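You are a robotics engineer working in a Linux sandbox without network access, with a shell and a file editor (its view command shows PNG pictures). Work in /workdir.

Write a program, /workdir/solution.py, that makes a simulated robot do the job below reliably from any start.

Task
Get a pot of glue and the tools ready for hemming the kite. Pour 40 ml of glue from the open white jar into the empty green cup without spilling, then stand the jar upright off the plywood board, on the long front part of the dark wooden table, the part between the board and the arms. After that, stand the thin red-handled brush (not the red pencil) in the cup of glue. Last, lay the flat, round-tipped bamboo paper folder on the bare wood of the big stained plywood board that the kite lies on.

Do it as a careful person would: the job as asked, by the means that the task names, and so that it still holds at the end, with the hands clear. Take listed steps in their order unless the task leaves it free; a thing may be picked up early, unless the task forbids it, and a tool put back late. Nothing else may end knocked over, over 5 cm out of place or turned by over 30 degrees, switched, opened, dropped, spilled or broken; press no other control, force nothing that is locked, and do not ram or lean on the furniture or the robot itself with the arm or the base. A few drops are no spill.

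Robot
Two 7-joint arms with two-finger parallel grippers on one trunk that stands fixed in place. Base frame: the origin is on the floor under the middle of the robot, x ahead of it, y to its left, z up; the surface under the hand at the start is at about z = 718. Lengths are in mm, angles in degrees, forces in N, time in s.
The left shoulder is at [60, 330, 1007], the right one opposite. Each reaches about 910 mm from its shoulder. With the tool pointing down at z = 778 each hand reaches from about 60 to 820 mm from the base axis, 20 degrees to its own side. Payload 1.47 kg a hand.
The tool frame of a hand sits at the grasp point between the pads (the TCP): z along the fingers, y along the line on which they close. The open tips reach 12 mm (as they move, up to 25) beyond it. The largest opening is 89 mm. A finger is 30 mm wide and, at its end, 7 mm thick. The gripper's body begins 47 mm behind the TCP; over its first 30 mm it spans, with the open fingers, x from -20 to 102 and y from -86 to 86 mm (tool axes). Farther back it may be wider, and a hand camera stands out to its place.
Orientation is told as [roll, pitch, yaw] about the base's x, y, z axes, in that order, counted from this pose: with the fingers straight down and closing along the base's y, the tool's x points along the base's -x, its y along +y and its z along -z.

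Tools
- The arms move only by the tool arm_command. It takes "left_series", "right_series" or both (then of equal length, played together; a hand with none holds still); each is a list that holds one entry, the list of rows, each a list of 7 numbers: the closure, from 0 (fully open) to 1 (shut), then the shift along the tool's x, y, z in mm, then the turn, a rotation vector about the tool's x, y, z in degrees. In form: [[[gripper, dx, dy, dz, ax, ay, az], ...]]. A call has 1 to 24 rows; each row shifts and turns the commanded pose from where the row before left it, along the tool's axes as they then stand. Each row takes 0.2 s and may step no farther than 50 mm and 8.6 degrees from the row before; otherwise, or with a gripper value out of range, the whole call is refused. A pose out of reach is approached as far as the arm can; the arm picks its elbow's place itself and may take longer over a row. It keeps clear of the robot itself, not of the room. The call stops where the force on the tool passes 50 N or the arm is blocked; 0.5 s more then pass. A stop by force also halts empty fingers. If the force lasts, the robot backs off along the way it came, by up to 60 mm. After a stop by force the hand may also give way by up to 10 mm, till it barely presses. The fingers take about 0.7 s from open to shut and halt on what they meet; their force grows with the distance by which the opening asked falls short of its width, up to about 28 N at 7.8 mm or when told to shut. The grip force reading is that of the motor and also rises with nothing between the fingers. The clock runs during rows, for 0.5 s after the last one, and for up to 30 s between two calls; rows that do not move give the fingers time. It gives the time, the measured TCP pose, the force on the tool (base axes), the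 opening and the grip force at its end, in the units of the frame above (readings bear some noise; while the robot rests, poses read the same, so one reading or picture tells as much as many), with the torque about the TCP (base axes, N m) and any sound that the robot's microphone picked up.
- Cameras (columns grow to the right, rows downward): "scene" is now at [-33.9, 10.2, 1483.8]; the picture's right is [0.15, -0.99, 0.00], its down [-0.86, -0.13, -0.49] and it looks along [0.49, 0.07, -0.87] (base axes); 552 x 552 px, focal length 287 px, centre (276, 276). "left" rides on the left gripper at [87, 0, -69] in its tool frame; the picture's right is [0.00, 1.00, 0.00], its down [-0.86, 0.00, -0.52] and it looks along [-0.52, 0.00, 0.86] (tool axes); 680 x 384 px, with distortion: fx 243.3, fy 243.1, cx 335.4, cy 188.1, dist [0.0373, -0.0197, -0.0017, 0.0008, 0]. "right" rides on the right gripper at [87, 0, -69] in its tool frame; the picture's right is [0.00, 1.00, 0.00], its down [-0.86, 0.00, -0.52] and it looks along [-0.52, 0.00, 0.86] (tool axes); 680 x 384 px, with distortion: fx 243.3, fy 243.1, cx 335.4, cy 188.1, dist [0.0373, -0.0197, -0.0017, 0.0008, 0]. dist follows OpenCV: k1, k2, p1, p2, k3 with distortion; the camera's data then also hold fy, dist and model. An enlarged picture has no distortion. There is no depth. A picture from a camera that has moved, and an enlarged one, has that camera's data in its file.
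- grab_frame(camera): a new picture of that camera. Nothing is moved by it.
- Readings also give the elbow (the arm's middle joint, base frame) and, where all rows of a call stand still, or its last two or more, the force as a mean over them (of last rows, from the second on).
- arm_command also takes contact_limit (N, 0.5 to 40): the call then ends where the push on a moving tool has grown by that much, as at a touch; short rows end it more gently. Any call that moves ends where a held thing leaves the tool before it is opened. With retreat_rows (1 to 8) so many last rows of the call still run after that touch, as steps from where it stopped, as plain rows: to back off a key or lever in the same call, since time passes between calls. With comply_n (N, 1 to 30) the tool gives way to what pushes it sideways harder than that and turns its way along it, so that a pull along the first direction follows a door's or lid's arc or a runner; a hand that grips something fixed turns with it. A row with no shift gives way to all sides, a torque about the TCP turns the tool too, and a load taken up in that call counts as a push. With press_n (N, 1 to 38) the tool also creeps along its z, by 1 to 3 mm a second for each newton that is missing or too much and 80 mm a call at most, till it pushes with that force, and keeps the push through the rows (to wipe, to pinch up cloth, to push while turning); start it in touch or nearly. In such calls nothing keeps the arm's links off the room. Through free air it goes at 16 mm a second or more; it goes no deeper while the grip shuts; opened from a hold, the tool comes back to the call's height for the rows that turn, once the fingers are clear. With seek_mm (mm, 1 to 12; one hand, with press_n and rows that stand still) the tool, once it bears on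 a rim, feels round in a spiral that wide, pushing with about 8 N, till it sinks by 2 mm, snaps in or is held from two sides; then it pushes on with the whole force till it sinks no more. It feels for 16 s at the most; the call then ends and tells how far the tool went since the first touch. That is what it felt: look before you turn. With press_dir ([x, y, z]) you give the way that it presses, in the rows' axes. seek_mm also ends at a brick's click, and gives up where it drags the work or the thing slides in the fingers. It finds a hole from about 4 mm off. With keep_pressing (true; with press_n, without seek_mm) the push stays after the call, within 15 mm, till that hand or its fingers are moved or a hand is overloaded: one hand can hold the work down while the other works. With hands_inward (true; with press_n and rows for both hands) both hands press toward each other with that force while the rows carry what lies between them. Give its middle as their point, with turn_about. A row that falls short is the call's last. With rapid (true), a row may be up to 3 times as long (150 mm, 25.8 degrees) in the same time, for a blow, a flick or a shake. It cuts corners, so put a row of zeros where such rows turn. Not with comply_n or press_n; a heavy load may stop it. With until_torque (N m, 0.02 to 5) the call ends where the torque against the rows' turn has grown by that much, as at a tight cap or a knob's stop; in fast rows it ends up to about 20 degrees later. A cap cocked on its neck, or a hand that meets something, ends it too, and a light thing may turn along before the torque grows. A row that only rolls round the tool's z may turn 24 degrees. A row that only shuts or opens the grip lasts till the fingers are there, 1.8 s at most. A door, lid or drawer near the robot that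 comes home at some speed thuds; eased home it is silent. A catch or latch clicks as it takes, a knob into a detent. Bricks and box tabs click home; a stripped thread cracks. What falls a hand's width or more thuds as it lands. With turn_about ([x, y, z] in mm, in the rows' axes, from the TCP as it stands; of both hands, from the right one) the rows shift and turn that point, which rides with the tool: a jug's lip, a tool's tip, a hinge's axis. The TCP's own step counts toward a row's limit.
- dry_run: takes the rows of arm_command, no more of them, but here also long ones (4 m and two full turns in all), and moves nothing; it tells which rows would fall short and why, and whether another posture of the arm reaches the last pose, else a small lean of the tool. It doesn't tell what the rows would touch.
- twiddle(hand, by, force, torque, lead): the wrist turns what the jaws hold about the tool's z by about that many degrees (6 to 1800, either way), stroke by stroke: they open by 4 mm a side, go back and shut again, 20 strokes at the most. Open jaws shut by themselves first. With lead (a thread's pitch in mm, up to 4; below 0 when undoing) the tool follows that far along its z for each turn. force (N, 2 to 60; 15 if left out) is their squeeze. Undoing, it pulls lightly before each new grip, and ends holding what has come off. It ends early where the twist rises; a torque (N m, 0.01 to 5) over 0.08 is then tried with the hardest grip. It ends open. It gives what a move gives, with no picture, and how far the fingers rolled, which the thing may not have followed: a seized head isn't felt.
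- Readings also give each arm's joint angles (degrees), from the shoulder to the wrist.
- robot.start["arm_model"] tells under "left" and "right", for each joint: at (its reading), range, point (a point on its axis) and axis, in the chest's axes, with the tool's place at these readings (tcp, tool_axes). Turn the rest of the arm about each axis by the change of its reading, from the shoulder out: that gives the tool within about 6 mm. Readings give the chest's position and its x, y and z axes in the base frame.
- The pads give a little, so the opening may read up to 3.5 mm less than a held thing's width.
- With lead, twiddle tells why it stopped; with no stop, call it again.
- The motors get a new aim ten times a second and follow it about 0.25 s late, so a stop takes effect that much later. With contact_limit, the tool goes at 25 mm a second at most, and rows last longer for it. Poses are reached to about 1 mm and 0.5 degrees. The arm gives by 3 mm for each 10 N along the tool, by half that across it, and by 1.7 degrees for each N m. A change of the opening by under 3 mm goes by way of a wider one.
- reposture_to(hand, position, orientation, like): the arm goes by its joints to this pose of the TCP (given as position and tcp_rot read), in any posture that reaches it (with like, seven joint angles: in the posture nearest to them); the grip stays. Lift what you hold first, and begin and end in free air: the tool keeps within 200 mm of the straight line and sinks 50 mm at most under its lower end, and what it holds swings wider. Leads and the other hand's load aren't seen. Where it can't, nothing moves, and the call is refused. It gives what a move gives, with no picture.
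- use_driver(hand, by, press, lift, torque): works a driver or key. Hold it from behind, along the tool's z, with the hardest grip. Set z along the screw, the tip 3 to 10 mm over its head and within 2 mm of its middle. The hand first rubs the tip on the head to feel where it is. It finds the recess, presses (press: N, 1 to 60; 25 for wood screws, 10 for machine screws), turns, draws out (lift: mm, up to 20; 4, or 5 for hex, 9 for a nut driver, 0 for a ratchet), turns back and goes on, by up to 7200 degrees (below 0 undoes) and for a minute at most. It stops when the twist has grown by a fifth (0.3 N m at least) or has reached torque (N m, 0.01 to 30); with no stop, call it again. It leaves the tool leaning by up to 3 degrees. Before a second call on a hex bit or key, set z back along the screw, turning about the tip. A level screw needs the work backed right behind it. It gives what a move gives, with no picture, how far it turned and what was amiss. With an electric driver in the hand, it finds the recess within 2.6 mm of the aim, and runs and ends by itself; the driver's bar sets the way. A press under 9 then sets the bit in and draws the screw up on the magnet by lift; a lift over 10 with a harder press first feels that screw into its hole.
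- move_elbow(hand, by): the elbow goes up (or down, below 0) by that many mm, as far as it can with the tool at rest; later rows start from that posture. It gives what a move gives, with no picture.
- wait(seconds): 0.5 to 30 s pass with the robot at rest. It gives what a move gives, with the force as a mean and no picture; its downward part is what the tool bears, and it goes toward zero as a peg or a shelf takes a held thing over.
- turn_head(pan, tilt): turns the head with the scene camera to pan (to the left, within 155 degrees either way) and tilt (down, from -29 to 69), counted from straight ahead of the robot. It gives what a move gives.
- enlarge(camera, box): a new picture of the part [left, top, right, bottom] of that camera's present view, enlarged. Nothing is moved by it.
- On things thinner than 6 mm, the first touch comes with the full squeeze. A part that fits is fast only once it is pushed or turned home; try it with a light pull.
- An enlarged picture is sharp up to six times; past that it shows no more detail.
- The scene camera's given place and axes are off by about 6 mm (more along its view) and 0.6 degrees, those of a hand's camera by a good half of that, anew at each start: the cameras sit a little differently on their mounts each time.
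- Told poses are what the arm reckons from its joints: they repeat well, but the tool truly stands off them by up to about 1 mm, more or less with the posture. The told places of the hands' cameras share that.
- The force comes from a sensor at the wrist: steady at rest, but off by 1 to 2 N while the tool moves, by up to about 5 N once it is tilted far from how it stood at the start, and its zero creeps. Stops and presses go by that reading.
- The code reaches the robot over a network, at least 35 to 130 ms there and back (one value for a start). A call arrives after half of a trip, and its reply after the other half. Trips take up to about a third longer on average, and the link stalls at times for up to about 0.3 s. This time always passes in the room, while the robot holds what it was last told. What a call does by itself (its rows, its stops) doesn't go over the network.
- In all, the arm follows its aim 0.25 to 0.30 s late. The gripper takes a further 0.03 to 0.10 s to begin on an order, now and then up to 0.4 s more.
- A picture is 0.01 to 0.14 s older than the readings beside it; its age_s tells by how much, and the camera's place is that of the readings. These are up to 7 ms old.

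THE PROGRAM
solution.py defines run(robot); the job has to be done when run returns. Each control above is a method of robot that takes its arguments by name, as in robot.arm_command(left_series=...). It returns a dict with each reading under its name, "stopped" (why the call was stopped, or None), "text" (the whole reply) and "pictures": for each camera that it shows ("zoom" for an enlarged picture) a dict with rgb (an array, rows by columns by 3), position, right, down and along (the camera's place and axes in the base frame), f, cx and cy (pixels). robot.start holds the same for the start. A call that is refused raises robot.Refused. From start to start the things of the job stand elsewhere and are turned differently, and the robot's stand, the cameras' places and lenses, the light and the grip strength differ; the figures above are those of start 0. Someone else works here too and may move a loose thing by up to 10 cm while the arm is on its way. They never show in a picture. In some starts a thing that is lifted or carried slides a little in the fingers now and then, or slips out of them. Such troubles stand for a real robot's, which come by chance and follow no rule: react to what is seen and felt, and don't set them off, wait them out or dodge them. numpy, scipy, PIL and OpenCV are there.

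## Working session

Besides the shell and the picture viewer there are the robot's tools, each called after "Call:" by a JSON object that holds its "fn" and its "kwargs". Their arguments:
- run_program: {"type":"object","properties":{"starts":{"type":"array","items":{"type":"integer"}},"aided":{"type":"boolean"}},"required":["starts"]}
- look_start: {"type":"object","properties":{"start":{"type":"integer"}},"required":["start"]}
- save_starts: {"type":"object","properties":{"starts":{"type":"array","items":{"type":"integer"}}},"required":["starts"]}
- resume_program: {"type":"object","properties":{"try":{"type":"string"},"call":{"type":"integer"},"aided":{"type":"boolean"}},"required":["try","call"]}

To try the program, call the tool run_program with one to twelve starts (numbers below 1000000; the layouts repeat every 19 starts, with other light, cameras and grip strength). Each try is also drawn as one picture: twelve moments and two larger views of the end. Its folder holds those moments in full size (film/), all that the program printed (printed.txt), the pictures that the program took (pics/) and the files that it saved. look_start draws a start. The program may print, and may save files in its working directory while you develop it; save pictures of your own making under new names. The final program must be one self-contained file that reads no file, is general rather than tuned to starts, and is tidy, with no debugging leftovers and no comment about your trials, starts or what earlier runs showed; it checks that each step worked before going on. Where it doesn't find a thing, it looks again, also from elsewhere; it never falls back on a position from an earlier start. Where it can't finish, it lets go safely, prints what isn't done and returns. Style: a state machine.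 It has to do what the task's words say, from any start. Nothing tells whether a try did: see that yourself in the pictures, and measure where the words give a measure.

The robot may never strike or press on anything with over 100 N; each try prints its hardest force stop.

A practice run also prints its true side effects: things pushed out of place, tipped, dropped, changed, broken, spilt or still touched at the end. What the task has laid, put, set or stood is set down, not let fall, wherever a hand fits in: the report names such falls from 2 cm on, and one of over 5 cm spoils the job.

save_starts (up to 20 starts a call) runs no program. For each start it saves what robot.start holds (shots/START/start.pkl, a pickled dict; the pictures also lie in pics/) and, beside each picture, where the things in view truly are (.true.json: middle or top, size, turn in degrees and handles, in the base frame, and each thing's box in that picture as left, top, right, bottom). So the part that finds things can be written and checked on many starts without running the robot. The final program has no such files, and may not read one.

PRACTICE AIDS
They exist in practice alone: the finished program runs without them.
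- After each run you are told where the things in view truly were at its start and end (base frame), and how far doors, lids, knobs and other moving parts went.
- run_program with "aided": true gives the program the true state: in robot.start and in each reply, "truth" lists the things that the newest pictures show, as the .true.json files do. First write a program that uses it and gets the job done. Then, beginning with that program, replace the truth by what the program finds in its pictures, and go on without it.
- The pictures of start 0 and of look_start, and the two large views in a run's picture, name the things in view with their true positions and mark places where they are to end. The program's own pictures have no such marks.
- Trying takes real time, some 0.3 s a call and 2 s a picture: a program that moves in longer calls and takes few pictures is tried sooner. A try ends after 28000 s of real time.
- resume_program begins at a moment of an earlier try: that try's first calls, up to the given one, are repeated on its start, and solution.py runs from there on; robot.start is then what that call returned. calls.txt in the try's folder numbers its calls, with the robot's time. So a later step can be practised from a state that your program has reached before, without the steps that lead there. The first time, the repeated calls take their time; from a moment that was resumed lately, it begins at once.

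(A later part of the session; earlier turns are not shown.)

```bash
cd /workdir; cat dev/src/a_head.py; cat dev/src/b_see.py
```

```text
"""Pour 40 ml of glue into the cup, put the jar down, stand the brush in the cup, lay the folder on the board.

The head camera finds the things and the hand cameras confirm them from close by.  The glue is dosed
by the jar's tilt and checked by its level in the cup.  Lengths are in mm, angles in degrees.
"""
import math
from collections import Counter, namedtuple
from enum import Enum, auto
from functools import cache, cached_property, partial
from itertools import islice, product

import cv2
import numpy as np
from scipy import ndimage
from scipy.optimize import least_squares
from scipy.spatial.transform import Rotation

TABLE_Z = 718.0
BOARD_Z = 720.0
FRONT_PART = 555.0
GAP_X, GAP_END_Y = 588.0, -30.0

JAR_HEIGHT = 92.0
JAR_RADIUS = 33.5
JAR_MOUTH = 28.3
JAR_BORE = 23.7
JAR_GRIP_HEIGHT = 37.0
JAR_GRIP_DIP = 22.0

CUP_HEIGHT = 85.0
CUP_RIM = 38.3
CUP_FLOOR = 4.5
CUP_BORE_FLOOR = 29.8
CUP_BORE_TOP = 36.8

BRUSH_LENGTH = 173.0
BRUSH_HANDLE = 137.0
BRUSH_WIDTH = 7.0
BRUSH_GRIP = 36.0
BRUSH_DEPTH = 22.5

FOLDER_LENGTH = 149.0
FOLDER_WIDTH = 22.0

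GLUE_ML = 40.0
DRY_TILT, FIRST_TILT, DOSE_TILT, LAST_TILT = 62.0, 78.5, 93.8, 106.0
ML_PER_DEGREE, MOST_ML_PER_LOOK = 2.5, 8.0
SECONDS_TO_FLOW, SECONDS_PER_TILT = 5.0, 1.55

FREE_Z = 960.0
CARRY_HEIGHT = 42.0
WORK_AREA = np.array([[195.0, -640.0, TABLE_Z], [960.0, 380.0, TABLE_Z]])

UP = np.array([0.0, 0.0, 1.0])
TOOL_DOWN = np.diag([-1.0, 1.0, -1.0])

Pose = namedtuple("Pose", "p R")
Thing = namedtuple("Thing", "at along", defaults=[None])
Hold = namedtuple("Hold", "point dip")


class Setback(Exception):
    """A step did not work out; the state machine decides what to try next."""

    tries = 1


class Lost(Setback):
    """A thing shows in no view, which uses up many of the step's tries."""

    tries = 6


class Blocked(Setback):
    """A move could not be carried out, so another route should be tried."""


class NoWay(Setback):
    """No route was found for a move."""


class BadHold(Setback):
    """A thing sits in the fingers so that it cannot be used."""


class Refusal(Blocked):
    """The robot refused a call and moved nothing."""


# ---------------------------------------------------------------- geometry

def unit(v):
    return v / np.linalg.norm(v)


def level(heading):
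    """The horizontal unit vector of a heading."""
    return np.array([math.cos(math.radians(heading)), math.sin(math.radians(heading)), 0.0])


def heading_of(v):
    return math.degrees(math.atan2(v[1], v[0]))


def wrap(angle):
    return (angle + 180.0) % 360.0 - 180.0


def at_height(point, z):
    return np.array([point[0], point[1], z])


def apart(a, b):
    """The horizontal distance of two points."""
    return math.hypot(a[0] - b[0], a[1] - b[1])


def tool_axes(heading, dip):
    """Fingers along `heading`, sunk by `dip`, closing horizontally, the camera on top."""
    ahead, s, c = level(heading), math.sin(math.radians(dip)), math.cos(math.radians(dip))
    x, z = ahead * s + UP * c, ahead * c - UP * s
    return np.column_stack([x, np.cross(z, x), z])


def facing(pose):
    """The heading that `tool_axes` would take for this pose."""
    return heading_of(np.cross(UP, pose.R[:, 1]))


def dip_of(pose):
    return math.degrees(math.atan2(-pose.R[2, 2], pose.R[2, 0]))


def in_room(pose, points):
    """Points of the tool frame in the base frame."""
    return pose.p + np.asarray(points) @ pose.R.T


def in_tool(pose, points):
    return (np.asarray(points) - pose.p) @ pose.R


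def turn_vector(R):
    return Rotation.from_matrix(R).as_rotvec()


def angle_between(Ra, Rb):
    return math.degrees(np.linalg.norm(turn_vector(Ra.T @ Rb)))


def shifted(pose, by):
    return Pose(pose.p + by, pose.R)


def backed_off(pose, distance):
    return shifted(pose, -distance * pose.R[:, 2])


def raised(pose, z):
    return Pose(at_height(pose.p, z), pose.R)


def subdivide(start, poses, step, turn):
    """The poses of a path from `start`, no two farther apart than `step` and `turn`."""
    path = []
    for goal in poses:
        spin = turn_vector(start.R.T @ goal.R)
        count = max(np.linalg.norm(goal.p - start.p) / step, math.degrees(np.linalg.norm(spin)) / turn)
        count = max(1, math.ceil(count - 0.02))
        for k in np.arange(1, count + 1) / count:
            path.append(Pose(start.p + (goal.p - start.p) * k, start.R @ Rotation.from_rotvec(spin * k).as_matrix()))
        start = goal
    return path


def around(count):
    return np.linspace(0, 2 * math.pi, count, endpoint=False)


def circle(centre, radius, angles):
    """Points of a horizontal circle; radius and angles (radians) broadcast."""
    ring = np.stack([np.cos(angles), np.sin(angles), np.zeros_like(angles)], -1)
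    return np.asarray(centre) + np.asarray(radius)[..., None] * ring


def square_around(centre, half):
    return np.array([centre - [half, half, 0], centre + [half, half, 0]])


def quarters(area):
    """Four overlapping parts of a rectangle."""
    size = area[1] - area[0]
    return [area[0] + size * [[x, y, 0], [x + 0.6, y + 0.6, 0]] for x, y in product((0, 0.4), repeat=2)]


def corners(area, height):
    """The corners of the box that stands on a rectangle of the table."""
    return np.array(list(product(area[:, 0], area[:, 1], (TABLE_Z, TABLE_Z + height))))


# ---------------------------------------------------------------- pictures

class Picture:
    """A pinhole picture that is sampled at points of the room."""

    def __init__(self, shot):
        self.rgb = np.asarray(shot["rgb"], np.float32)
        self.position = np.array(shot["position"], float)
        self.axes = np.column_stack([shot["right"], shot["down"], shot["along"]]).astype(float)
        self.f = float(shot["f"])
        self.centre = np.array([shot["cx"], shot["cy"]], float)

    def project(self, points):
        local = (np.asarray(points) - self.position) @ self.axes
        return self.centre + self.f * local[..., :2] / np.maximum(local[..., 2:], 1.0)

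    def shows(self, points):
        uv = self.project(points)
        return np.all((uv > 1) & (uv < np.array(self.rgb.shape[1::-1]) - 2), -1)

    def behind(self, point, z):
        """The point at the height z that lies in the same line of sight."""
        return self.position + (point - self.position) * (z - self.position[2]) / (point[2] - self.position[2])

    def foot(self, centre, z, height):
        """Where a thing stands on the surface z, given its height and the centre of its top as judged by its size.

        From low down the size tells the distance best, from high up the known height does.
        """
        by_size = 1 / (1 + ((self.position[2] - z - height) / 160) ** 2)
        return at_height(by_size * centre + (1 - by_size) * self.behind(centre, z + height), z)

    def sample(self, points):
        """The colours at a grid of points; outside the picture they are those of its border."""
        uv = np.clip(self.project(points), -9, 2000).astype(np.float32)
        return cv2.remap(self.rgb, uv, None, cv2.INTER_LINEAR, borderMode=cv2.BORDER_REPLICATE)


def redness(rgb):
    """About 0.8 for the brush, 0.2 for wood, 0 for paper and glue, -0.8 for the cup."""
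    return np.log((rgb[..., 0] + 4) / (rgb[..., 1] + 4))


def yellowness(rgb):
    """About 0.3 for wood and bamboo, 0 for paper, metal, the jar and the cup."""
    return np.log((rgb[..., 1] + 4) / (rgb[..., 2] + 4))


def paleness(rgb):
    return np.log(rgb[..., 2] + 8)


def greenness(rgb):
    """From 0 to 1: how much a colour is the cup's."""
    return np.clip((-0.1 - redness(rgb)) / 0.35, 0, 1) * np.clip((0.27 - abs(yellowness(rgb))) / 0.1, 0, 1)


def is_red(rgb):
    return (redness(rgb) > 0.5) & (yellowness(rgb) < 0.55) & (rgb[..., 0] > 30)


def grid(centre, along, halves, step):
    """A level rectangle of points: rows follow each other along `along`, columns to its left."""
    a, b = (np.arange(-round(half / step), round(half / step) + 1) * step for half in halves)
    return centre + a[:, None, None] * along + b[:, None] * np.cross(UP, along)


def chart(area, z, step):
    return grid(at_height(area.mean(0), z), level(0), (area[1] - area[0])[:2] / 2, step)


def ring_mean(image, inner, outer, step):
    reach = math.ceil(outer / step)
    radius = np.hypot(*np.mgrid[-reach:reach + 1, -reach:reach + 1]) * step
    kernel = ((radius >= inner) & (radius <= outer)).astype(np.float32)
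    return cv2.filter2D(image.astype(np.float32), -1, kernel / kernel.sum(), borderType=cv2.BORDER_CONSTANT)


def peak(score):
    return np.unravel_index(np.argmax(score), score.shape)


def steepest_rise(profiles, positions, blur):
    """Where each profile rises most steeply, and by how much it rises there."""
    slope = ndimage.gaussian_filter1d(profiles, blur, axis=1, order=1, mode="nearest")
    at = np.clip(slope.argmax(1), 1, len(positions) - 2)
    before, top, after = (slope[np.arange(len(slope)), at + k] for k in (-1, 0, 1))
    fraction = np.clip((after - before) / np.maximum(2 * (2 * top - before - after), 1e-9), -1, 1)
    return np.interp(at + fraction, np.arange(len(positions)), positions), top * blur * 2.5


def fit_circle(picture, channel, least, centre, radius, reaches):
    """Fit a level circle to the edge where the channel rises outward; give its centre and the share seen.

    The circle's distance from the camera follows from its size in the picture.
    """
    angles = around(90)
    outward = circle(np.zeros(3), 1.0, angles)
    share, expected = 0.0, centre[2]
    for reach in reaches:
        distance = np.linalg.norm(centre - picture.position)
        radii = radius + np.linspace(-reach, reach, 41)
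        points = centre + radii[:, None] * outward[:, None]
        blur = max(0.5, distance / picture.f) * 20 / reach
        edge, rise = steepest_rise(channel(picture.sample(points)), radii, min(blur, 8))
        good = (rise > least) & (abs(edge - radius) < 0.9 * reach) & picture.shows(points).all(1)
        if good.sum() < 20:
            return centre, 0.0
        found = (edge[:, None] * outward)[good, :2]

        def misfit(v):
            return np.linalg.norm(found - v[:2], axis=1) - radius - v[2]

        shift = least_squares(misfit, np.zeros(3), loss="cauchy", f_scale=0.12 * reach).x
        share = np.sum(abs(misfit(shift)) < 1.3) / len(angles)
        centre = picture.position + (centre + [*shift[:2], 0] - picture.position) * radius / (radius + shift[2])
    return centre, share * (abs(centre[2] - expected) < max(20.0, 0.15 * (picture.position[2] - expected)))


# ---------------------------------------------------------------- the things

def find_rim(picture, near):
    rim, share = fit_circle(picture, lambda rgb: -greenness(rgb), 0.35, near, CUP_RIM, (9, 5, 3))
    return rim if share > 0.3 else None


def find_cup(picture, area):
    """A green ring at the height of the rim, with no green around its far side."""
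    points = chart(area, TABLE_Z + CUP_HEIGHT, 2)
    green = greenness(picture.sample(points)) * picture.shows(points)
    score = ring_mean(green, 31, 36, 2) - 0.6 * ring_mean(green, 41, 47, 2)
    best = peak(score)
    rim = find_rim(picture, points[best]) if score[best] > 0.35 else None
    return None if rim is None else Thing(picture.foot(rim, TABLE_Z, CUP_HEIGHT))


def jar_likeness(picture, mouths):
    """How well a white ring around a grey hollow shows at each of the places."""
    angles = around(16)
    shape = np.vstack([circle(np.zeros(3), radius, angles) for radius in (JAR_MOUTH - 2.3, 18.0, 8.0)])
    rgb = picture.sample(mouths[:, None] + shape)
    ring, hollow = paleness(rgb[:, :16]), paleness(rgb[:, 16:32])
    tint = np.maximum(abs(redness(rgb) - 0.02) - 0.09, 0) + np.maximum(abs(yellowness(rgb) - 0.06) - 0.13, 0)
    darkness = np.maximum(np.median(ring, 1) - np.median(paleness(rgb[:, 16:]), 1) - 1.3, 0)
    return np.sort(np.clip(ring - hollow, -0.3, 0.5), 1)[:, :12].mean(1) - 5 * tint.mean(1) - darkness


def find_mouth(picture, points):
    """The middle of the jar's mouth near one of a chart's points, or None."""
    rgb = picture.sample(points)
    white = (rgb[..., 2] > 95) & (yellowness(rgb) < 0.17) & (abs(redness(rgb)) < 0.17) & picture.shows(points)
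    mouths = points[ring_mean(white, 23, 29, 2) > 0.6]
    if not len(mouths):
        return None
    score = np.concatenate([jar_likeness(picture, part) for part in np.array_split(mouths, 1 + len(mouths) // 20000)])
    if score.max() < 0.1:
        return None
    mouth, share = fit_circle(picture, paleness, 0.12, mouths[score.argmax()], JAR_BORE, (5, 3))
    return mouth if share >= max(0.4, 0.1 / score.max()) else None


def find_jar(picture, area):
    """The jar by its mouth; from close by, the camera's error may make that seem higher or lower than it is."""
    top = BOARD_Z - 1 + JAR_HEIGHT
    for offset in (0, -7, 7) if picture.position[2] < top + 150 else (0,):
        mouth = find_mouth(picture, chart(area, top + offset, 2))
        if mouth is not None:
            return Thing(picture.foot(mouth, top - JAR_HEIGHT, JAR_HEIGHT))
    return None


def ferrule_likeness(picture, end, outward):
    """How well a grey ferrule and tan bristles go on from an end of the red handle."""
    def colour(ahead, aside):
        patch = grid(end + ahead * outward + aside * np.cross(UP, outward), outward, (5, 2), 1)
        return np.median(picture.sample(patch), (0, 1))

    def standing_out(ahead):
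        return min(np.abs(np.log((colour(ahead, 0) + 4) / (colour(ahead, aside) + 4))).max() for aside in (-12, 12))

    ferrule, bristles = colour(9, 0), colour(27, 0)
    grey = 0.2 - abs(yellowness(ferrule) - 0.02) - abs(redness(ferrule) - 0.02)
    tan = min(yellowness(bristles) - 0.1, redness(bristles), 0.3 - redness(bristles), paleness(bristles) - 3.8)
    return min(grey, 0.15) + min(tan, 0.05) + 0.3 * min(standing_out(9), 0.3) + 0.3 * min(standing_out(27), 0.2)


def find_brush(picture, area):
    """A thin red rod, no longer than the handle, with a ferrule and bristles at one end."""
    points = chart(area, BOARD_Z + 4, 1)
    rgb = cv2.GaussianBlur(picture.sample(points), (0, 0), 1)
    red = is_red(rgb) & picture.shows(points)
    labels, _ = ndimage.label(cv2.dilate(red.astype(np.uint8), np.ones((7, 7), np.uint8)))
    brushes = []
    for number, box in enumerate(ndimage.find_objects(labels), 1):
        rod = points[box][red[box] & (labels[box] == number)]
        if len(rod) < 120:
            continue
        middle = rod.mean(0)
        along, across, _ = np.linalg.svd(rod - middle, full_matrices=False)[2]
        low, high = np.percentile((rod - middle) @ along, [0.3, 99.7])
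        if 40 < high - low < BRUSH_HANDLE + 12 and np.std((rod - middle) @ across) < 4:
            for end, outward in ((middle + high * along, along), (middle + low * along, -along)):
                likeness = ferrule_likeness(picture, end, outward)
                if likeness > 0.05:
                    brush = Thing(end - (BRUSH_HANDLE - BRUSH_LENGTH / 2) * outward, outward)
                    brushes.append((likeness + (high - low) / 1000, brush))
    return max(brushes, key=lambda brush: brush[0])[1] if brushes else None


def best_bar(picture, area, headings, step):
    """The best match of a tan bar of the folder's size that is paler than what lies around it."""
    best, bar = -np.inf, None
    half = np.linalg.norm(area[1] - area[0]) / 2 + FOLDER_LENGTH / 2
    for heading in headings:
        points = grid(at_height(area.mean(0), BOARD_Z + 5), level(heading), (half, half), step)
        rgb = picture.sample(points)

        def mean(image, length, width):
            return cv2.blur(image, (int(width / step) // 2 * 2 + 1, int(length / step) // 2 * 2 + 1))

        def at(image, along, aside=0):
            return np.roll(image, (-round(along / step), -round(aside / step)), (0, 1))

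        pale = paleness(rgb)
        inside, line, cross = mean(pale, 24, 14), mean(pale, 24, 3), mean(pale, 5, 8)
        flank = np.minimum(inside - np.maximum(at(line, 0, 14), at(line, 0, -14)), 0.6)
        flanks = np.sort([at(flank, along) for along in (-48, -24, 0, 24, 48)], 0)
        ends = np.minimum([at(cross, way * 68) - at(cross, way * 80) for way in (-1, 1)], 0.6)
        colour = mean(rgb, 120, 12)
        tint = np.maximum(abs(yellowness(colour) - 0.27) - 0.1, 0) + np.maximum(abs(redness(colour) - 0.13) - 0.1, 0)
        sharp = mean(at(line, 0, 8) + at(line, 0, -8) - at(line, 0, 14) - at(line, 0, -14), 100, 1)
        score = 0.6 * flanks[:3].mean(0) + 0.4 * ends.mean(0) + 0.05 * sharp - 5 * tint
        within = np.all((points[..., :2] >= area[0, :2]) & (points[..., :2] <= area[1, :2]), -1)
        score[~(within & picture.shows(points))] = -np.inf
        if score.max() > best:
            best, bar = score.max(), Thing(points[peak(score)], level(heading))
    return best, bar


def find_folder(picture, area):
    _, bar = best_bar(picture, area, range(0, 180, 6), 2.8)
    if bar is None:
        return None
    score, bar = best_bar(picture, square_around(bar.at, 10), heading_of(bar.along) + np.arange(-4.5, 5, 1.5), 1)
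    return bar if score > 0.42 else None


FINDERS = {"cup": find_cup, "jar": find_jar, "brush": find_brush, "folder": find_folder}


# ---------------------------------------------------------------- glue, holds and surfaces

def cup_bore(z):
    return CUP_BORE_FLOOR + (z - CUP_FLOOR) * (CUP_BORE_TOP - CUP_BORE_FLOOR) / (CUP_HEIGHT - CUP_FLOOR)


def glue_in_cup(picture, rim):
    """The millilitres in the cup, from the height at which the pale glue meets the wall; None if unclear."""
    def wall(z, angles):
        return circle(rim, cup_bore(z), angles) + (z - CUP_HEIGHT)[..., None] * UP

    angles, heights = around(90), np.arange(-4, 40, 0.25)
    darkness = -np.log(picture.sample(wall(*np.meshgrid(heights, angles)))[..., 0] + 15)
    edge, rise = steepest_rise(darkness, heights, 4)
    found, outward = wall(edge, angles), circle(np.zeros(3), 1.0, angles)
    sight = picture.position - found
    sight /= sight[:, 2:]
    slant = cup_bore(1.0) - cup_bore(0.0) - np.sum(sight * outward, 1)
    past_rim = np.linalg.norm(found + sight * (CUP_HEIGHT - edge)[:, None] - rim, axis=1) < CUP_BORE_TOP - 2
    under_green = greenness(picture.sample(wall(edge + 35, angles)[None]))[0] > 0.3
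    seen = past_rim & under_green & picture.shows(found) & (slant > 0.1)
    good = seen & (rise > 0.12) & (abs(edge - 18) < 20)
    if good.sum() < 12:
        return None

    def misfit(v):
        off = ((edge - v[0]) * slant - outward[:, :2] @ v[1:])[good] / 0.3
        return np.r_[np.sign(off) * np.sqrt(np.log1p(off ** 2)) / 3, v[1:] / 0.25]

    z = least_squares(misfit, [np.median(edge[good]), 0, 0]).x[0]
    middle = (z + CUP_FLOOR) / 2
    covered = min(1.0, 0.2 + np.mean(edge[seen] > middle))
    return max(0.0, covered * math.pi * cup_bore(middle) ** 2 * (z - CUP_FLOOR) / 1000)


def is_brush_in_cup(picture, cup):
    """Whether the red handle shows in the cup's opening."""
    points = chart(square_around(cup.at, CUP_RIM), TABLE_Z + CUP_HEIGHT, 1)
    inside = np.linalg.norm(points[..., :2] - cup.at[:2], axis=-1) < CUP_BORE_TOP - 2
    return np.sum(is_red(picture.sample(points)) & inside) > 25


def find_held_jar(picture, pose):
    """The hold of a jar by the middle of its mouth, its axis running through the TCP; or None."""
    radii = np.array([JAR_BORE - 1.5, JAR_BORE + 1.5, JAR_MOUTH - 1.5, JAR_MOUTH + 1.5])
    rings = circle(np.zeros(3), radii[:, None], around(24)).reshape(-1, 3)

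    def best(dips, asides, heights):
        options = []
        for dip in dips:
            axes = tool_axes(0, dip)
            mouths = np.array(list(product([0], asides, heights)))
            pale = paleness(picture.sample(in_room(pose, (mouths[:, None] + rings) @ axes))).reshape(-1, 4, 24)
            edges = np.clip(pale[:, 1] - pale[:, 0], -0.2, 0.4) + np.clip(pale[:, 2] - pale[:, 3], -0.2, 0.4)
            score = edges.mean(1)
            options.append((score.max(), dip, *mouths[score.argmax(), 1:]))
        return max(options)

    _, dip, aside, height = best(JAR_GRIP_DIP + np.arange(-30, 31, 2), np.linspace(-12, 12, 15), np.arange(4, 66, 2.0))
    near = np.linspace(-2, 2, 9)
    score, dip, aside, height = best(dip + near, aside + near, height + near)
    return Hold(np.array([0, aside, height]) @ tool_axes(0, dip), dip) if score > 0.35 else None


def gap_strip(pose):
    """The strip between the finger tips along which a pinched brush runs: its x values and its points."""
    xs = np.arange(-190.0, 90.0)
    return xs, in_room(pose, [[(x, y, BRUSH_DEPTH) for y in range(-14, 15)] for x in xs])


def find_held_brush(picture, pose):
    """The hold of the brush by its tip, from where the ends of its handle show between the fingers; or None."""
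    xs, strip = gap_strip(pose)
    red = (np.sum(is_red(picture.sample(strip)), 1) >= 3) & picture.shows(strip[:, 14])
    total = np.cumsum(red - 0.4)
    last = np.argmax(total - np.minimum.accumulate(total))
    first = np.argmin(total[:last + 1])
    if last - first < 70:
        return None
    eye = in_tool(pose, picture.position)
    seen = np.array([[xs[first] + 0.5, 0, BRUSH_DEPTH], [xs[last] + 0.5, 0, BRUSH_DEPTH]]) - eye

    def along(grip, dip, distances):
        return [0, 0, BRUSH_DEPTH] + np.outer(grip - np.array(distances), tool_axes(0, dip)[2])

    grip, dip = least_squares(lambda v: np.cross(along(*v, (BRUSH_HANDLE, 0)) - eye, seen)[:, 1], [BRUSH_GRIP, 0]).x
    return Hold(along(grip, dip, [BRUSH_LENGTH])[0], dip) if 5 < grip < 58 and abs(dip) < 25 else None


def is_cup_under_brush(picture, pose):
    """Whether the cup's green shows between the fingers, beside the brush's lower part."""
    xs, strip = gap_strip(pose)
    return np.mean(greenness(picture.sample(strip[(xs > -150) & (xs < -50)])) > 0.3) > 0.03


class Surfaces:
    """Where the table and the board are bare, from a picture of the whole work area."""

    STEP = 4

    def __init__(self, picture):
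        self.points = chart(WORK_AREA, TABLE_Z + 1, self.STEP)
        rgb = cv2.medianBlur(picture.sample(self.points), 3)
        red, yellow, light = redness(rgb), yellowness(rgb), rgb[..., 1]
        light = light / np.median(light[self.points[..., 0] < FRONT_PART])
        seen = picture.shows(self.points)
        tan = seen & (red > 0) & (red < 0.5) & (yellow > 0.13) & (yellow < 0.7) & (light > 1.55)
        self.table = self.mended(seen & (red > 0.05) & (red < 0.5) & (light > 0.55) & (light < 1.6))
        self.stain = seen & (red <= 0) & (light > 0.9) & ((light < 2.4) | (yellow > 0.13))
        self.board = self.mended(tan | self.stain)
        self.paper = ring_mean(seen & (light > 2.2) & (yellow < 0.17), 0, 20, self.STEP) > 0.2
        self.black = ndimage.binary_opening(seen & (light < 0.5), np.ones((7, 7)))
        disc = (ring_mean(tan, 0, 20, self.STEP) > 0.85) & (ring_mean(self.table, 32, 44, self.STEP) > 0.75)
        discs, count = ndimage.label(disc & (self.points[..., 0] > FRONT_PART))
        self.posts = [picture.behind(self.points[discs == k + 1].mean(0), TABLE_Z + 40) for k in range(count)]

    @staticmethod
    def mended(mask):
        return ~ndimage.binary_opening(~mask, np.ones((3, 3)))

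    def at(self, image, points):
        cells = (points[..., :2] - self.points[0, 0, :2]) / self.STEP
        return ndimage.map_coordinates(image.astype(float), np.moveaxis(cells, -1, 0), order=1)

    def room(self, mask, points):
        """How far the points lie inside the mask."""
        return self.at(ndimage.distance_transform_edt(np.pad(mask, 1))[1:-1, 1:-1] * self.STEP, points)

    def columns(self):
        """The trestles' posts and black things, which may stand up from the table, as upright columns."""
        black = [(x, y, 10, TABLE_Z + 45) for x, y, _ in self.points[::5, ::5][self.black[::5, ::5]]]
        return black + [(x, y, 40, top) for x, y, top in self.posts]

    def hazard(self, rod, poses):
        """At how many of the poses a carried rod is over paper, or lies along the gap between table and board."""
        rods = np.array([in_room(pose, rod[:, :3]) for pose in poses])
        along_gap = np.clip((65 - abs(rods[..., 0] - GAP_X).max(1)) / 25, 0, 1) * (rods[..., 1].mean(1) < GAP_END_Y)
        return np.sum(along_gap + 0.7 * self.at(self.paper, rods).mean(1))

    def is_on_table(self, jar):
        return jar.at[0] < FRONT_PART and self.at(self.table, circle(jar.at, JAR_RADIUS + 16, around(36))).mean() > 0.3

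    def is_on_board(self, folder):
        frame = grid(folder.at, folder.along, (FOLDER_LENGTH / 2 + 8, FOLDER_WIDTH / 2 + 10), 3)
        return self.at(self.board, np.vstack([frame[0], frame[-1], frame[:, 0], frame[:, -1]])).mean() > 0.95

    def places_for_jar(self, cup, folder, side):
        """Bare places on the table's front part, beyond the cup and away from the folder; the best first."""
        def cost(place):
            crowding = max(0, 170 - apart(place, cup.at)) + (max(0, 215 - apart(place, folder.at)) if folder else 0)
            return apart(place, cup.at + [-130, -170 * side, 0]) + 5 * crowding

        places = self.points[::8, ::8].reshape(-1, 3) - UP
        free = (self.room(self.table, places) > 65) & (places[:, 0] < FRONT_PART - 65)
        return sorted(places[free], key=cost)[:50]

    @cached_property
    def places_on_board(self):
        """Places on the board's bare wood, well away from its edges and from what lies on it; the best first."""
        middles, options = self.points[::5, ::5].reshape(-1, 3), []
        for heading in range(0, 180, 30):
            bars = middles[:, None] + np.linspace(-0.5, 0.5, 11)[:, None] * FOLDER_LENGTH * level(heading)
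            room = self.room(self.board, bars).min(1)
            stained = np.clip(35 - self.room(~self.stain, bars), 0, 25).mean(1)
            score = np.minimum(room, 55) - 2 * stained - 0.2 * np.maximum(bars[..., 0].max(1) - 740, 0)
            for i in np.flatnonzero(room > 28):
                options.append((score[i], Thing(at_height(middles[i], BOARD_Z), level(heading))))
        places = []
        for _, place in sorted(options, key=lambda option: -option[0]):
            if all(apart(place.at, other.at) > 35 or place.along @ other.along < 0.99 for other in places):
                places.append(place)
        return places[:16]
```

```bash
cd /workdir; cat dev/src/c_arm.py; cat dev/src/d_plan.py
```

```text
# ---------------------------------------------------------------- arms

def hand_spheres(opening):
    """The hand as spheres (x, y, z, radius) in the tool frame."""
    spheres = [(0, 0, -72, 26), (-42, 0, -97, 22), (93, 0, -76, 20), (65, 0, -105, 12),
               (0, 0, -180, 42), (0, 0, -225, 45), (0, 0, -262, 48)]
    for s in (-1, 1):
        spheres += [(0, s * (opening / 2 + 2), z, 14) for z in (8, -10, -26)]
        spheres += [(0, s * (40 + 0.36 * opening), -58, 15), (0, s * (24 + 0.42 * opening), -38, 14),
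                    (12, s * 40, -59, 14), (-12, s * 40, -59, 14),
                    (0, s * 28, -72, 26), (0, s * 22, -105, 33), (0, s * 15, -135, 38)]
    return np.array(spheres, float)


def rod_spheres(one_end, other_end, radius):
    return np.column_stack([np.linspace(one_end, other_end, 10), np.full(10, radius)])


def finger_reach(opening):
    """How far the finger tips stand out beyond the TCP."""
    return 25.0 - 13.0 * (opening / 89.0) ** 3


def least_gap(centres, radii, columns):
    """The least gap between spheres and upright columns (x, y, radius, top)."""
    columns = np.asarray(columns, float)
    beside = np.linalg.norm(centres[:, None, :2] - columns[:, :2], axis=2) - columns[:, 2]
    above = centres[:, 2:] - columns[:, 3]
    return (np.hypot(np.maximum(beside, 0), np.maximum(above, 0)) - radii[:, None]).min()


def clearance(poses, spheres, columns):
    """The least gap between the columns and spheres that are carried through the poses."""
    columns = np.array(columns, float)
    return min(least_gap(in_room(pose, spheres[:, :3]), spheres[:, 3], columns)
               for pose in subdivide(poses[0], poses, 20, 10))


class Link:
    """The robot, with its latest readings."""

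    def __init__(self, robot):
        self.robot = robot
        self.readings = dict(robot.start)

    @property
    def time(self):
        return self.readings["time"]

    def call(self, control, **arguments):
        try:
            reply = getattr(self.robot, control)(**arguments)
        except self.robot.Refused as refusal:
            raise Refusal(f"{control} was refused: {refusal}") from None
        self.readings.update(reply)
        return reply

    def wait(self, seconds):
        self.call("wait", seconds=seconds)

    def enlarge(self, camera, frame, points):
        """An enlarged picture of the part of the camera's view that holds the points."""
        height, width = frame.rgb.shape[:2]
        uv = frame.project(points)
        low = np.clip(uv.min(0), 0, [width - 40, height - 40])
        high = np.clip(uv.max(0), low + 40, [width, height])
        box = [int(v) for v in (*low, *high)]
        return Picture(self.call("enlarge", camera=camera, box=box)["pictures"]["zoom"])


class Arm:
    """One arm: its kinematics, its moves, its gripper and its camera."""

    FULL_OPENING = 89.0
    SPARE_TRAVEL = np.radians([8, 8, 8, 2, 8, 8, 8])
    LEAST_BEND = math.radians(26)
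    # Spheres of the forearm: back from the wrist, out along the wrist's hinge, radius.
    FOREARM = np.array([(0, 0, 48), (0, 55, 50), (60, 55, 45), (120, 45, 48), (190, 10, 58), (260, 0, 60)], float)

    def __init__(self, link, name):
        self.link, self.name = link, name
        self.side = 1 if name == "left" else -1
        start = link.robot.start
        model, chest = start["arm_model"][name], np.array(start["chest position"])
        self.rest = np.radians(model["at"])
        self.limits = np.radians(model["range"])
        self.axes = np.array([unit(np.array(axis)) for axis in model["axis"]])
        self.crosses = np.array([np.cross(np.eye(3), axis) for axis in self.axes])
        self.points = np.array(model["point"]) + chest
        self.home = Pose(np.array(model["tcp"]) + chest, np.array(model["tool_axes"]).T)
        self.shoulder = self.points[1]
        self.closure = 0.0
        self.lens = Picture(start["pictures"][name])
        self.lens_place = in_tool(self.pose, self.lens.position)
        self.lens_axes = self.pose.R.T @ self.lens.axes
        self.lens_aside = 0.0

    def reading(self, what):
        return self.link.readings[f"{self.name}_{what}"]

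    @property
    def pose(self):
        turned = Rotation.from_euler("xyz", self.reading("tcp_rot"), degrees=True).as_matrix()
        return Pose(np.array(self.reading("position"), float), turned @ TOOL_DOWN)

    @property
    def joints(self):
        return np.radians(self.reading("joint angles"))

    @property
    def opening(self):
        return self.reading("gripper_width")

    def bearing(self, point):
        return heading_of(point - self.shoulder)

    def above(self, pose):
        """The pose in free air over the given one, neither far from its own shoulder nor near the other."""
        other = self.shoulder * [1, -1, 1]
        inward = -np.clip(apart(pose.p, self.shoulder) - 640, 0, 110) * level(self.bearing(pose.p))
        clear = max(0.0, 240 - apart(pose.p, other)) * level(heading_of(pose.p - other))
        return raised(shifted(pose, inward + clear), FREE_Z)

    def forward(self, q):
        """The tool's pose, the joints' axes and points on these axes, at the joint angles q."""
        R, t = np.eye(3), np.zeros(3)
        axes, points = np.empty((7, 3)), np.empty((7, 3))
        for i, angle in enumerate(q - self.rest):
            axes[i], points[i] = R @ self.axes[i], R @ self.points[i] + t
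            K = self.crosses[i]
            R = R @ (np.eye(3) + math.sin(angle) * K + (1 - math.cos(angle)) * K @ K)
            t = points[i] - R @ self.points[i]
        return Pose(R @ self.home.p + t, R @ self.home.R), axes, points

    def forearm_gap(self, q, columns):
        """The least gap between the forearm and the table or the columns."""
        _, axes, points = self.forward(q)
        centres, radii = points[5] + self.side * self.FOREARM[:, :2] @ axes[4:6], self.FOREARM[:, 2]
        return min(least_gap(centres, radii, columns), (centres[:, 2] - radii).min() - BOARD_Z)

    def ease(self, q):
        """How far the posture is from the joints' stops and from a stretched elbow; below 0 it is too near."""
        spare = np.minimum(q - self.limits[:, 0], self.limits[:, 1] - q) - self.SPARE_TRAVEL
        return min(spare.min(), q[3] - self.LEAST_BEND)

    def solve(self, goal, q, rounds, weights=np.ones(7)):
        """Joint angles near q that reach the goal, or None."""
        for _ in range(rounds):
            pose, axes, points = self.forward(q)
            error = np.r_[(goal.p - pose.p) / 300, turn_vector(goal.R @ pose.R.T)]
            if np.linalg.norm(error) < 2e-3:
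                return np.radians(wrap(np.degrees(q)))
            J = np.vstack([np.cross(axes, pose.p - points).T / 300, axes.T])
            step = weights * (J.T @ np.linalg.solve((J * weights) @ J.T + 1e-3 * np.eye(6), error))
            q = q + step * min(1.0, 0.4 / np.abs(step).max())
        return None

    def posture(self, goal):
        """A posture for the goal with the elbow up and the wrist bent its roomy way, or None."""
        swing = -self.side * self.bearing(goal.p)
        weights = np.array([1, 1, 0.1, 1, 1, 1, 4.0])
        seeds = ((30, 95, 0), (30, 95, 80), (30, 95, -80), (-20, 140, 0))
        for twist, (lift, bend, roll) in product((0, 35, -35), seeds):
            q = self.solve(goal, np.radians([swing - twist, lift, twist, bend, roll, 60, -1.5 * roll]), 40, weights)
            if q is not None and self.ease(q) > 0 and math.degrees(q[5]) > 12 and abs(math.degrees(q[2])) < 60:
                return q
        return None

    def trace(self, q, poses, columns):
        """The posture after following the poses from q; None where the arm could not, or its forearm is in the way."""
        if q is None:
            return None
        least_ease, least_room = min(0.0, self.ease(q) - 0.05), min(40.0, self.forearm_gap(q, columns) - 2)
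        for pose in subdivide(self.forward(q)[0], poses, 50, 12):
            reached = self.solve(pose, q, 12)
            if reached is None or np.abs(reached - q).max() > 1.0:
                return None
            q = reached
            if self.ease(q) < least_ease or self.forearm_gap(q, columns) < least_room:
                return None
        return q

    def rows(self, path):
        rows, last = [], self.pose
        for pose in path:
            spin = np.degrees(turn_vector(last.R.T @ pose.R))
            rows.append([self.closure, *in_tool(last, pose.p).tolist(), *spin.tolist()])
            last = pose
        return rows

    def send(self, rows, **options):
        return self.link.call("arm_command", **{f"{self.name}_series": [rows]}, **options)["stopped"]

    def can_follow(self, poses):
        """Ask the robot whether the arm reaches all of the poses from where it is."""
        reply = self.link.call("dry_run", **{f"{self.name}_series": [self.rows(poses)]})
        return not any("would fall short" in name for name in reply)

    def follow(self, poses, step, turn, options):
        path = subdivide(self.pose, poses, step, turn)
        for first in range(0, len(path), 24):
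            stopped = self.send(self.rows(path[first:first + 24]), **options)
            if stopped:
                raise Blocked(f"the {self.name} arm was stopped: {stopped}")

    def is_at(self, goal, distance, angle):
        return np.linalg.norm(self.pose.p - goal.p) < distance and angle_between(self.pose.R, goal.R) < angle

    def move(self, *poses, step=40.0, turn=8.0, **options):
        """Follow the poses in straight lines and make sure of arriving."""
        self.follow(poses, step, turn, options)
        if self.is_at(poses[-1], 20, 8) and not self.is_at(poses[-1], 5, 2.5):
            self.follow(poses[-1:], 5, 2, options)
        if not self.is_at(poses[-1], 6, 3):
            raise Blocked(f"the {self.name} arm fell short of its goal")

    def rise(self, back=0.0):
        """Back off along the fingers and go up into free air; ending a little short of it does no harm."""
        if back:
            self.follow([backed_off(self.pose, back)], 15, 8, {})
        if self.pose.p[2] < FREE_Z - 5:
            self.follow([self.above(self.pose)], 30, 8, {})
        if self.pose.p[2] < FREE_Z - 40:
            raise Blocked(f"the {self.name} arm did not get clear of the table")

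    def touch_down(self, z, slack):
        """Creep down until the tool meets something, which has to happen within `slack` of the height z."""
        for _ in range(5):
            depths = np.arange(1.4, self.pose.p[2] - z + slack + 6, 1.4)[:24]
            met = self.send(self.rows(shifted(self.pose, -depth * UP) for depth in depths), contact_limit=3.5)
            if self.pose.p[2] < z - slack:
                raise Setback(f"the {self.name} hand did not meet the surface")
            if met and self.pose.p[2] < z + slack:
                return
        raise Blocked(f"the {self.name} hand met something above the surface")

    def swing_to(self, goal, q):
        """Go to the goal in the posture q; both ends must be well above everything."""
        try:
            self.reposture(goal, q)
        except Refusal:
            halfway = Pose(at_height((goal.p + self.pose.p) / 2, 1080.0), tool_axes(self.bearing(goal.p), 90))
            self.reposture(halfway, self.posture(halfway))
            self.reposture(goal, q)

    def reposture(self, goal, q):
        orientation = Rotation.from_matrix(goal.R @ TOOL_DOWN).as_euler("xyz", degrees=True)
        like = {} if q is None else {"like": np.degrees(q).tolist()}
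        reply = self.link.call("reposture_to", hand=self.name, position=goal.p.tolist(),
                               orientation=orientation.tolist(), **like)
        if reply["stopped"]:
            raise Blocked(f"the {self.name} arm was stopped: {reply['stopped']}")
        if not self.is_at(goal, 15, 6):
            raise Blocked(f"the {self.name} arm fell short of its goal")

    def set_opening(self, opening):
        self.closure = float(np.clip(1 - opening / self.FULL_OPENING, 0, 1))
        self.send([[self.closure, 0, 0, 0, 0, 0, 0]])

    def look(self, points):
        """An enlarged picture of the points from the hand's camera, which sits `lens_aside` off its told place."""
        pose = self.pose
        self.lens.position, self.lens.axes = in_room(pose, self.lens_place), pose.R @ self.lens_axes
        picture = self.link.enlarge(self.name, self.lens, points)
        picture.position += self.lens_aside * pose.R[:, 1]
        return picture

    def park(self):
        """Go to the side, out of the head camera's sight of the work."""
        goal = Pose(np.array([400.0, 670.0 * self.side, 1080.0]), tool_axes(0, 90))
        if np.linalg.norm(self.pose.p - goal.p) > 20:
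            self.swing_to(goal, self.posture(goal))

    def viewing_pose(self, target, heading, dip, distance):
        """The tool pose that puts the target in the upper middle of the camera's view."""
        R = tool_axes(heading, dip)
        sight = R @ self.lens_axes @ unit(np.array([0.0, -0.3, 1.0]))
        return Pose(target - distance * sight - R @ self.lens_place, R)


class Head:
    """The camera on the head; `correction` is added to its told place."""

    def __init__(self, link):
        self.link = link
        self.frame = None
        self.correction = np.zeros(3)

    def aim(self, point):
        eye = Picture(self.link.robot.start["pictures"]["scene"]).position
        tilt = math.degrees(math.atan2(eye[2] - point[2], apart(point, eye)))
        self.link.call("turn_head", pan=heading_of(point - eye), tilt=tilt)
        self.frame = Picture(self.link.call("grab_frame", camera="scene")["pictures"]["scene"])

    def look(self, points):
        picture = self.link.enlarge("scene", self.frame, points - self.correction)
        picture.position += self.correction
        return picture
# ---------------------------------------------------------------- planning

Route = namedtuple("Route", "arm poses first_posture last_posture")
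LIFTS = (0, 45, 100, 180)
DETOURS = [(bend, 0) for bend in (0, 90, -90, 180, -180, 280, -280)] + [(0, 55), (0, -55)]


def route(arm, poses, columns, posture=None):
    """The poses as a route if the arm can follow them, from the posture given or from one that suits."""
    first = arm.posture(poses[0]) if posture is None else posture
    last = arm.trace(first, poses, columns)
    return None if last is None else Route(arm, poses, first, last)


def held_pose(hold, place, heading, tilt):
    """The tool pose that puts the held point at the place, the held thing tilted forward."""
    R = tool_axes(heading, hold.dip + tilt)
    return Pose(place - R @ hold.point, R)


def sideways(arm, point, angle):
    """The heading that turns from the arm's line of reach toward the other arm."""
    return arm.bearing(point) - arm.side * angle


def take_routes(arms, postures, approaches, opening, columns, onward):
    """Ways to a grasp from which the thing can be carried on; roomy ones come first."""
    spheres = hand_spheres(opening)
    options = [(clearance(poses, spheres, columns), arm, posture, poses)
               for rank in zip(*map(approaches, arms)) for arm, posture, poses in zip(arms, postures, rank)]
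    for gap, arm, posture, poses in sorted(options, key=lambda option: -min(option[0] // 8, 3)):
        found = route(arm, poses, columns, posture) if gap > 4 else None
        if found and any(onward(arm, found.last_posture, shifted(poses[-1], CARRY_HEIGHT * UP))):
            yield found


def glide(start, goal, lift, bend, twist, spin):
    """A path from one pose to another that turns by `spin`.

    On the way it arches up by `lift`, bows to the left by `bend` and turns there and back by `twist`.
    """
    left, shares = level(heading_of(goal.p - start.p) + 90), np.linspace(0, 1, 9)
    heading, dip, last_dip = facing(start), dip_of(start), dip_of(goal)
    return [Pose(start.p + k * (goal.p - start.p) + bend * bow * left + math.sqrt(bow) * lift * UP,
                 tool_axes(heading + k * spin + math.sqrt(bow) * twist, dip + k * (last_dip - dip)))
            for k, bow in zip(shares, np.sin(math.pi * shares))]


def carry_routes(arm, posture, start, endings, spheres, columns, has_room=lambda ending: True, hazard=None):
    """Ways to carry a thing over the table to one of the endings, which are lists of poses.

    Low and short ways over safe ground and early endings come first.
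    """
    room = min(30, clearance([start], spheres, columns) - 2)
    nearest_x = min(start.p[0], WORK_AREA[0, 0]) - 5

    @cache
    def is_usable(index):
        ending = endings[index]
        return clearance(ending[:1], spheres, columns) > room and has_room(ending) and route(arm, ending, columns)

    options = []
    for index, (goal, *rest) in enumerate(endings):
        turn, descent = wrap(facing(goal) - facing(start)), max(0.0, start.p[2] - goal.p[2])
        for (bend, twist), spin in product(DETOURS, (turn, turn - math.copysign(360, turn))):
            cost = abs(bend) / 45 + abs(twist) / 25 + abs(spin) / 70 + 12 * index / len(endings)
            if hazard:
                cost += 4 * hazard(glide(start, goal, 0, bend, twist, spin) + rest[:-1])
            for lift in LIFTS:
                options.append((cost + max(lift - descent / 2, lift / 10) / 4, index, lift, bend, twist, spin))
    for _, index, *shape in sorted(options):
        if is_usable(index):
            path = glide(start, endings[index][0], *shape)
            if min(pose.p[0] for pose in path) > nearest_x and clearance(path, spheres, columns) > room:
                yield route(arm, path + endings[index], columns, posture)


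def lip_of(hold):
    return Hold(hold.point + JAR_MOUTH * tool_axes(0, hold.dip)[0], hold.dip)


def jar_spheres(hold):
    axis = tool_axes(0, hold.dip)[2]
    jar = rod_spheres(hold.point - 25 * axis, hold.point - (JAR_HEIGHT - 18) * axis, JAR_RADIUS + 3)
    return np.vstack([hand_spheres(2 * JAR_RADIUS), jar])


JAR_HOLD = Hold((JAR_HEIGHT - JAR_GRIP_HEIGHT) * tool_axes(0, JAR_GRIP_DIP)[2], JAR_GRIP_DIP)


def jar_approaches(arm, jar):
    for angle in (35, 50, 20, 65, 80, 5, 95, -30, -50):
        heading = sideways(arm, jar.at, angle)
        grasp = Pose(jar.at + JAR_GRIP_HEIGHT * UP, tool_axes(heading, JAR_GRIP_DIP))
        lookout = shifted(raised(grasp, FREE_Z), -170 * level(heading))
        yield [lookout, backed_off(grasp, 85), backed_off(grasp, 52), grasp]


def lip_height(tilt):
    """How high above the table the lip has to be for the jar's side to clear the cup."""
    return CUP_HEIGHT + np.interp(tilt, [0, 30, 50, 60, 70, 80, 90], [115, 100, 64, 47, 36, 28, 23])


def pour_pose(hold, cup, heading, tilt, higher=0.0):
    """The tilted jar with its lip a little beyond the middle of the cup, since slow glue creeps back under it."""
    lip = cup.at + (lip_height(tilt) + higher) * UP + np.interp(tilt, [DRY_TILT, 85], [3, 11]) * level(heading)
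    return held_pose(lip_of(hold), lip, heading, tilt)


POURING = ((DRY_TILT, 30), (DRY_TILT, 0), (80, 0), (95, 0), (108, 0))


def pour_routes(arm, posture, start, hold, cup, columns):
    """Upright and low to a lookout before the cup, and from there on to pouring."""
    endings = []
    for heading in (sideways(arm, cup.at, angle) for angle in (75, 90, 60, 105, 45)):
        lookout = held_pose(hold, cup.at - 150 * level(heading) + (JAR_HEIGHT + CARRY_HEIGHT) * UP, heading, 0)
        endings.append([lookout] + [pour_pose(hold, cup, heading, *stage) for stage in POURING])
    return carry_routes(arm, posture, start, endings, jar_spheres(hold), columns)


def jar_down_routes(arm, hold, places, columns, room, tilt):
    """Ways to stand the jar on one of the places and to leave it with that much room around the open hand."""
    endings = []
    for place, heading in places:
        down = held_pose(hold, place + JAR_HEIGHT * UP, heading, tilt)
        back = backed_off(down, 85)
        endings.append([shifted(down, CARRY_HEIGHT * UP), down, back, arm.above(back)])
    return carry_routes(arm, arm.joints, arm.pose, endings, jar_spheres(hold), columns,
                        lambda ending: clearance(ending, hand_spheres(Arm.FULL_OPENING), columns) > room)


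def flat_approach(arm, point, heading, dip, opening):
    """From above until the finger tips stand on the surface on either side of the point."""
    R = tool_axes(heading, dip)
    tips = at_height(point, TABLE_Z + 1 + 8 * abs(math.cos(math.radians(dip))))
    grasp = Pose(tips - finger_reach(opening) * R[:, 2], R)
    return [arm.above(grasp), shifted(grasp, 45 * UP), grasp]


def handle_approaches(arm, brush, opening):
    point = brush.at - (BRUSH_LENGTH / 2 - BRUSH_GRIP) * brush.along
    return [flat_approach(arm, point, heading_of(-brush.along), dip, opening) for dip in (90, 102, 78)]


def brush_hold(lifted):
    """The hold of the brush by its tip, once it is lifted straight up."""
    dip = dip_of(lifted) - 90
    return Hold(BRUSH_DEPTH * UP + (BRUSH_GRIP - BRUSH_LENGTH) * tool_axes(0, dip)[2], dip)


def brush_poses(hold, cup, heading, stages):
    """The poses for stages given as the tip's offset from the cup, its height, and the brush's lean."""
    return [held_pose(hold, cup.at + ahead * level(heading) + z * UP, heading, lean) for ahead, z, lean in stages]


BRUSH_TO_LOOKOUT = ((-330, CARRY_HEIGHT + 5, 90), (-230, 60, 50))
BRUSH_TO_RIM = ((-120, CUP_HEIGHT + 35, 28), (-2, CUP_HEIGHT + 30, 14))
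BRUSH_TO_FLOOR = ((-8, 40, 18), (-13, CUP_FLOOR + 6, 23))


def brush_routes(arm, posture, start, hold, cup, folder, surfaces, columns):
    """Ways into the cup, which is the first column; those that lean the handle away from the folder come first."""
    def crowding(heading):
        return max(0.0, 170 - apart(cup.at + 70 * level(heading), folder.at)) if folder else 0.0

    rod = rod_spheres(hold.point, hold.point + BRUSH_LENGTH * tool_axes(0, hold.dip)[2], BRUSH_WIDTH)
    spheres, endings = np.vstack([hand_spheres(BRUSH_WIDTH), rod]), []
    for heading in sorted((sideways(arm, cup.at, angle) for angle in (70, 85, 55, 100, 40, -60, -80)), key=crowding):
        poses = brush_poses(hold, cup, heading, BRUSH_TO_LOOKOUT + BRUSH_TO_RIM + BRUSH_TO_FLOOR)
        if clearance(poses[1:], spheres, columns[1:]) > 15:
            raise_by = max(0.0, 30 - clearance(poses[:2], spheres, columns[1:]))
            endings.append([shifted(poses[0], raise_by * UP), *poses[1:], backed_off(poses[-1], 70)])
    return carry_routes(arm, posture, start, endings, spheres, columns, hazard=partial(surfaces.hazard, rod))


def middle_approaches(arm, thing, opening):
    return [flat_approach(arm, thing.at + shift * thing.along, heading_of(way * thing.along), dip, opening)
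            for dip, shift, way in product((90, 70), (0, 25, -25, 45, -45), (1, -1))]


def middle_hold(lifted, thing):
    """The hold of a flat thing by the middle of its underside, once it is lifted straight up."""
    return Hold(in_tool(lifted, at_height(thing.at, TABLE_Z + 1 + CARRY_HEIGHT)), dip_of(lifted))


def board_routes(arm, posture, start, hold, surfaces, columns):
    """Ways to lay a long flat thing on the bare wood of the board."""
    half = (FOLDER_LENGTH / 2 - 8) * tool_axes(0, hold.dip)[0]
    rod = rod_spheres(hold.point - half, hold.point + half, FOLDER_WIDTH / 2 + 2)
    spheres, endings = np.vstack([hand_spheres(50), rod]), []
    for place in surfaces.places_on_board:
        headings = (heading_of(place.along), heading_of(-place.along))
        for heading in sorted(headings, key=lambda heading: abs(wrap(heading - facing(start)))):
            down = held_pose(hold, place.at, heading, 0)
            endings.append([shifted(down, CARRY_HEIGHT * UP), down, arm.above(down)])
    return carry_routes(arm, posture, start, endings, spheres, columns,
                        lambda ending: clearance(ending[1:], spheres, columns) > 25, partial(surfaces.hazard, rod))
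```

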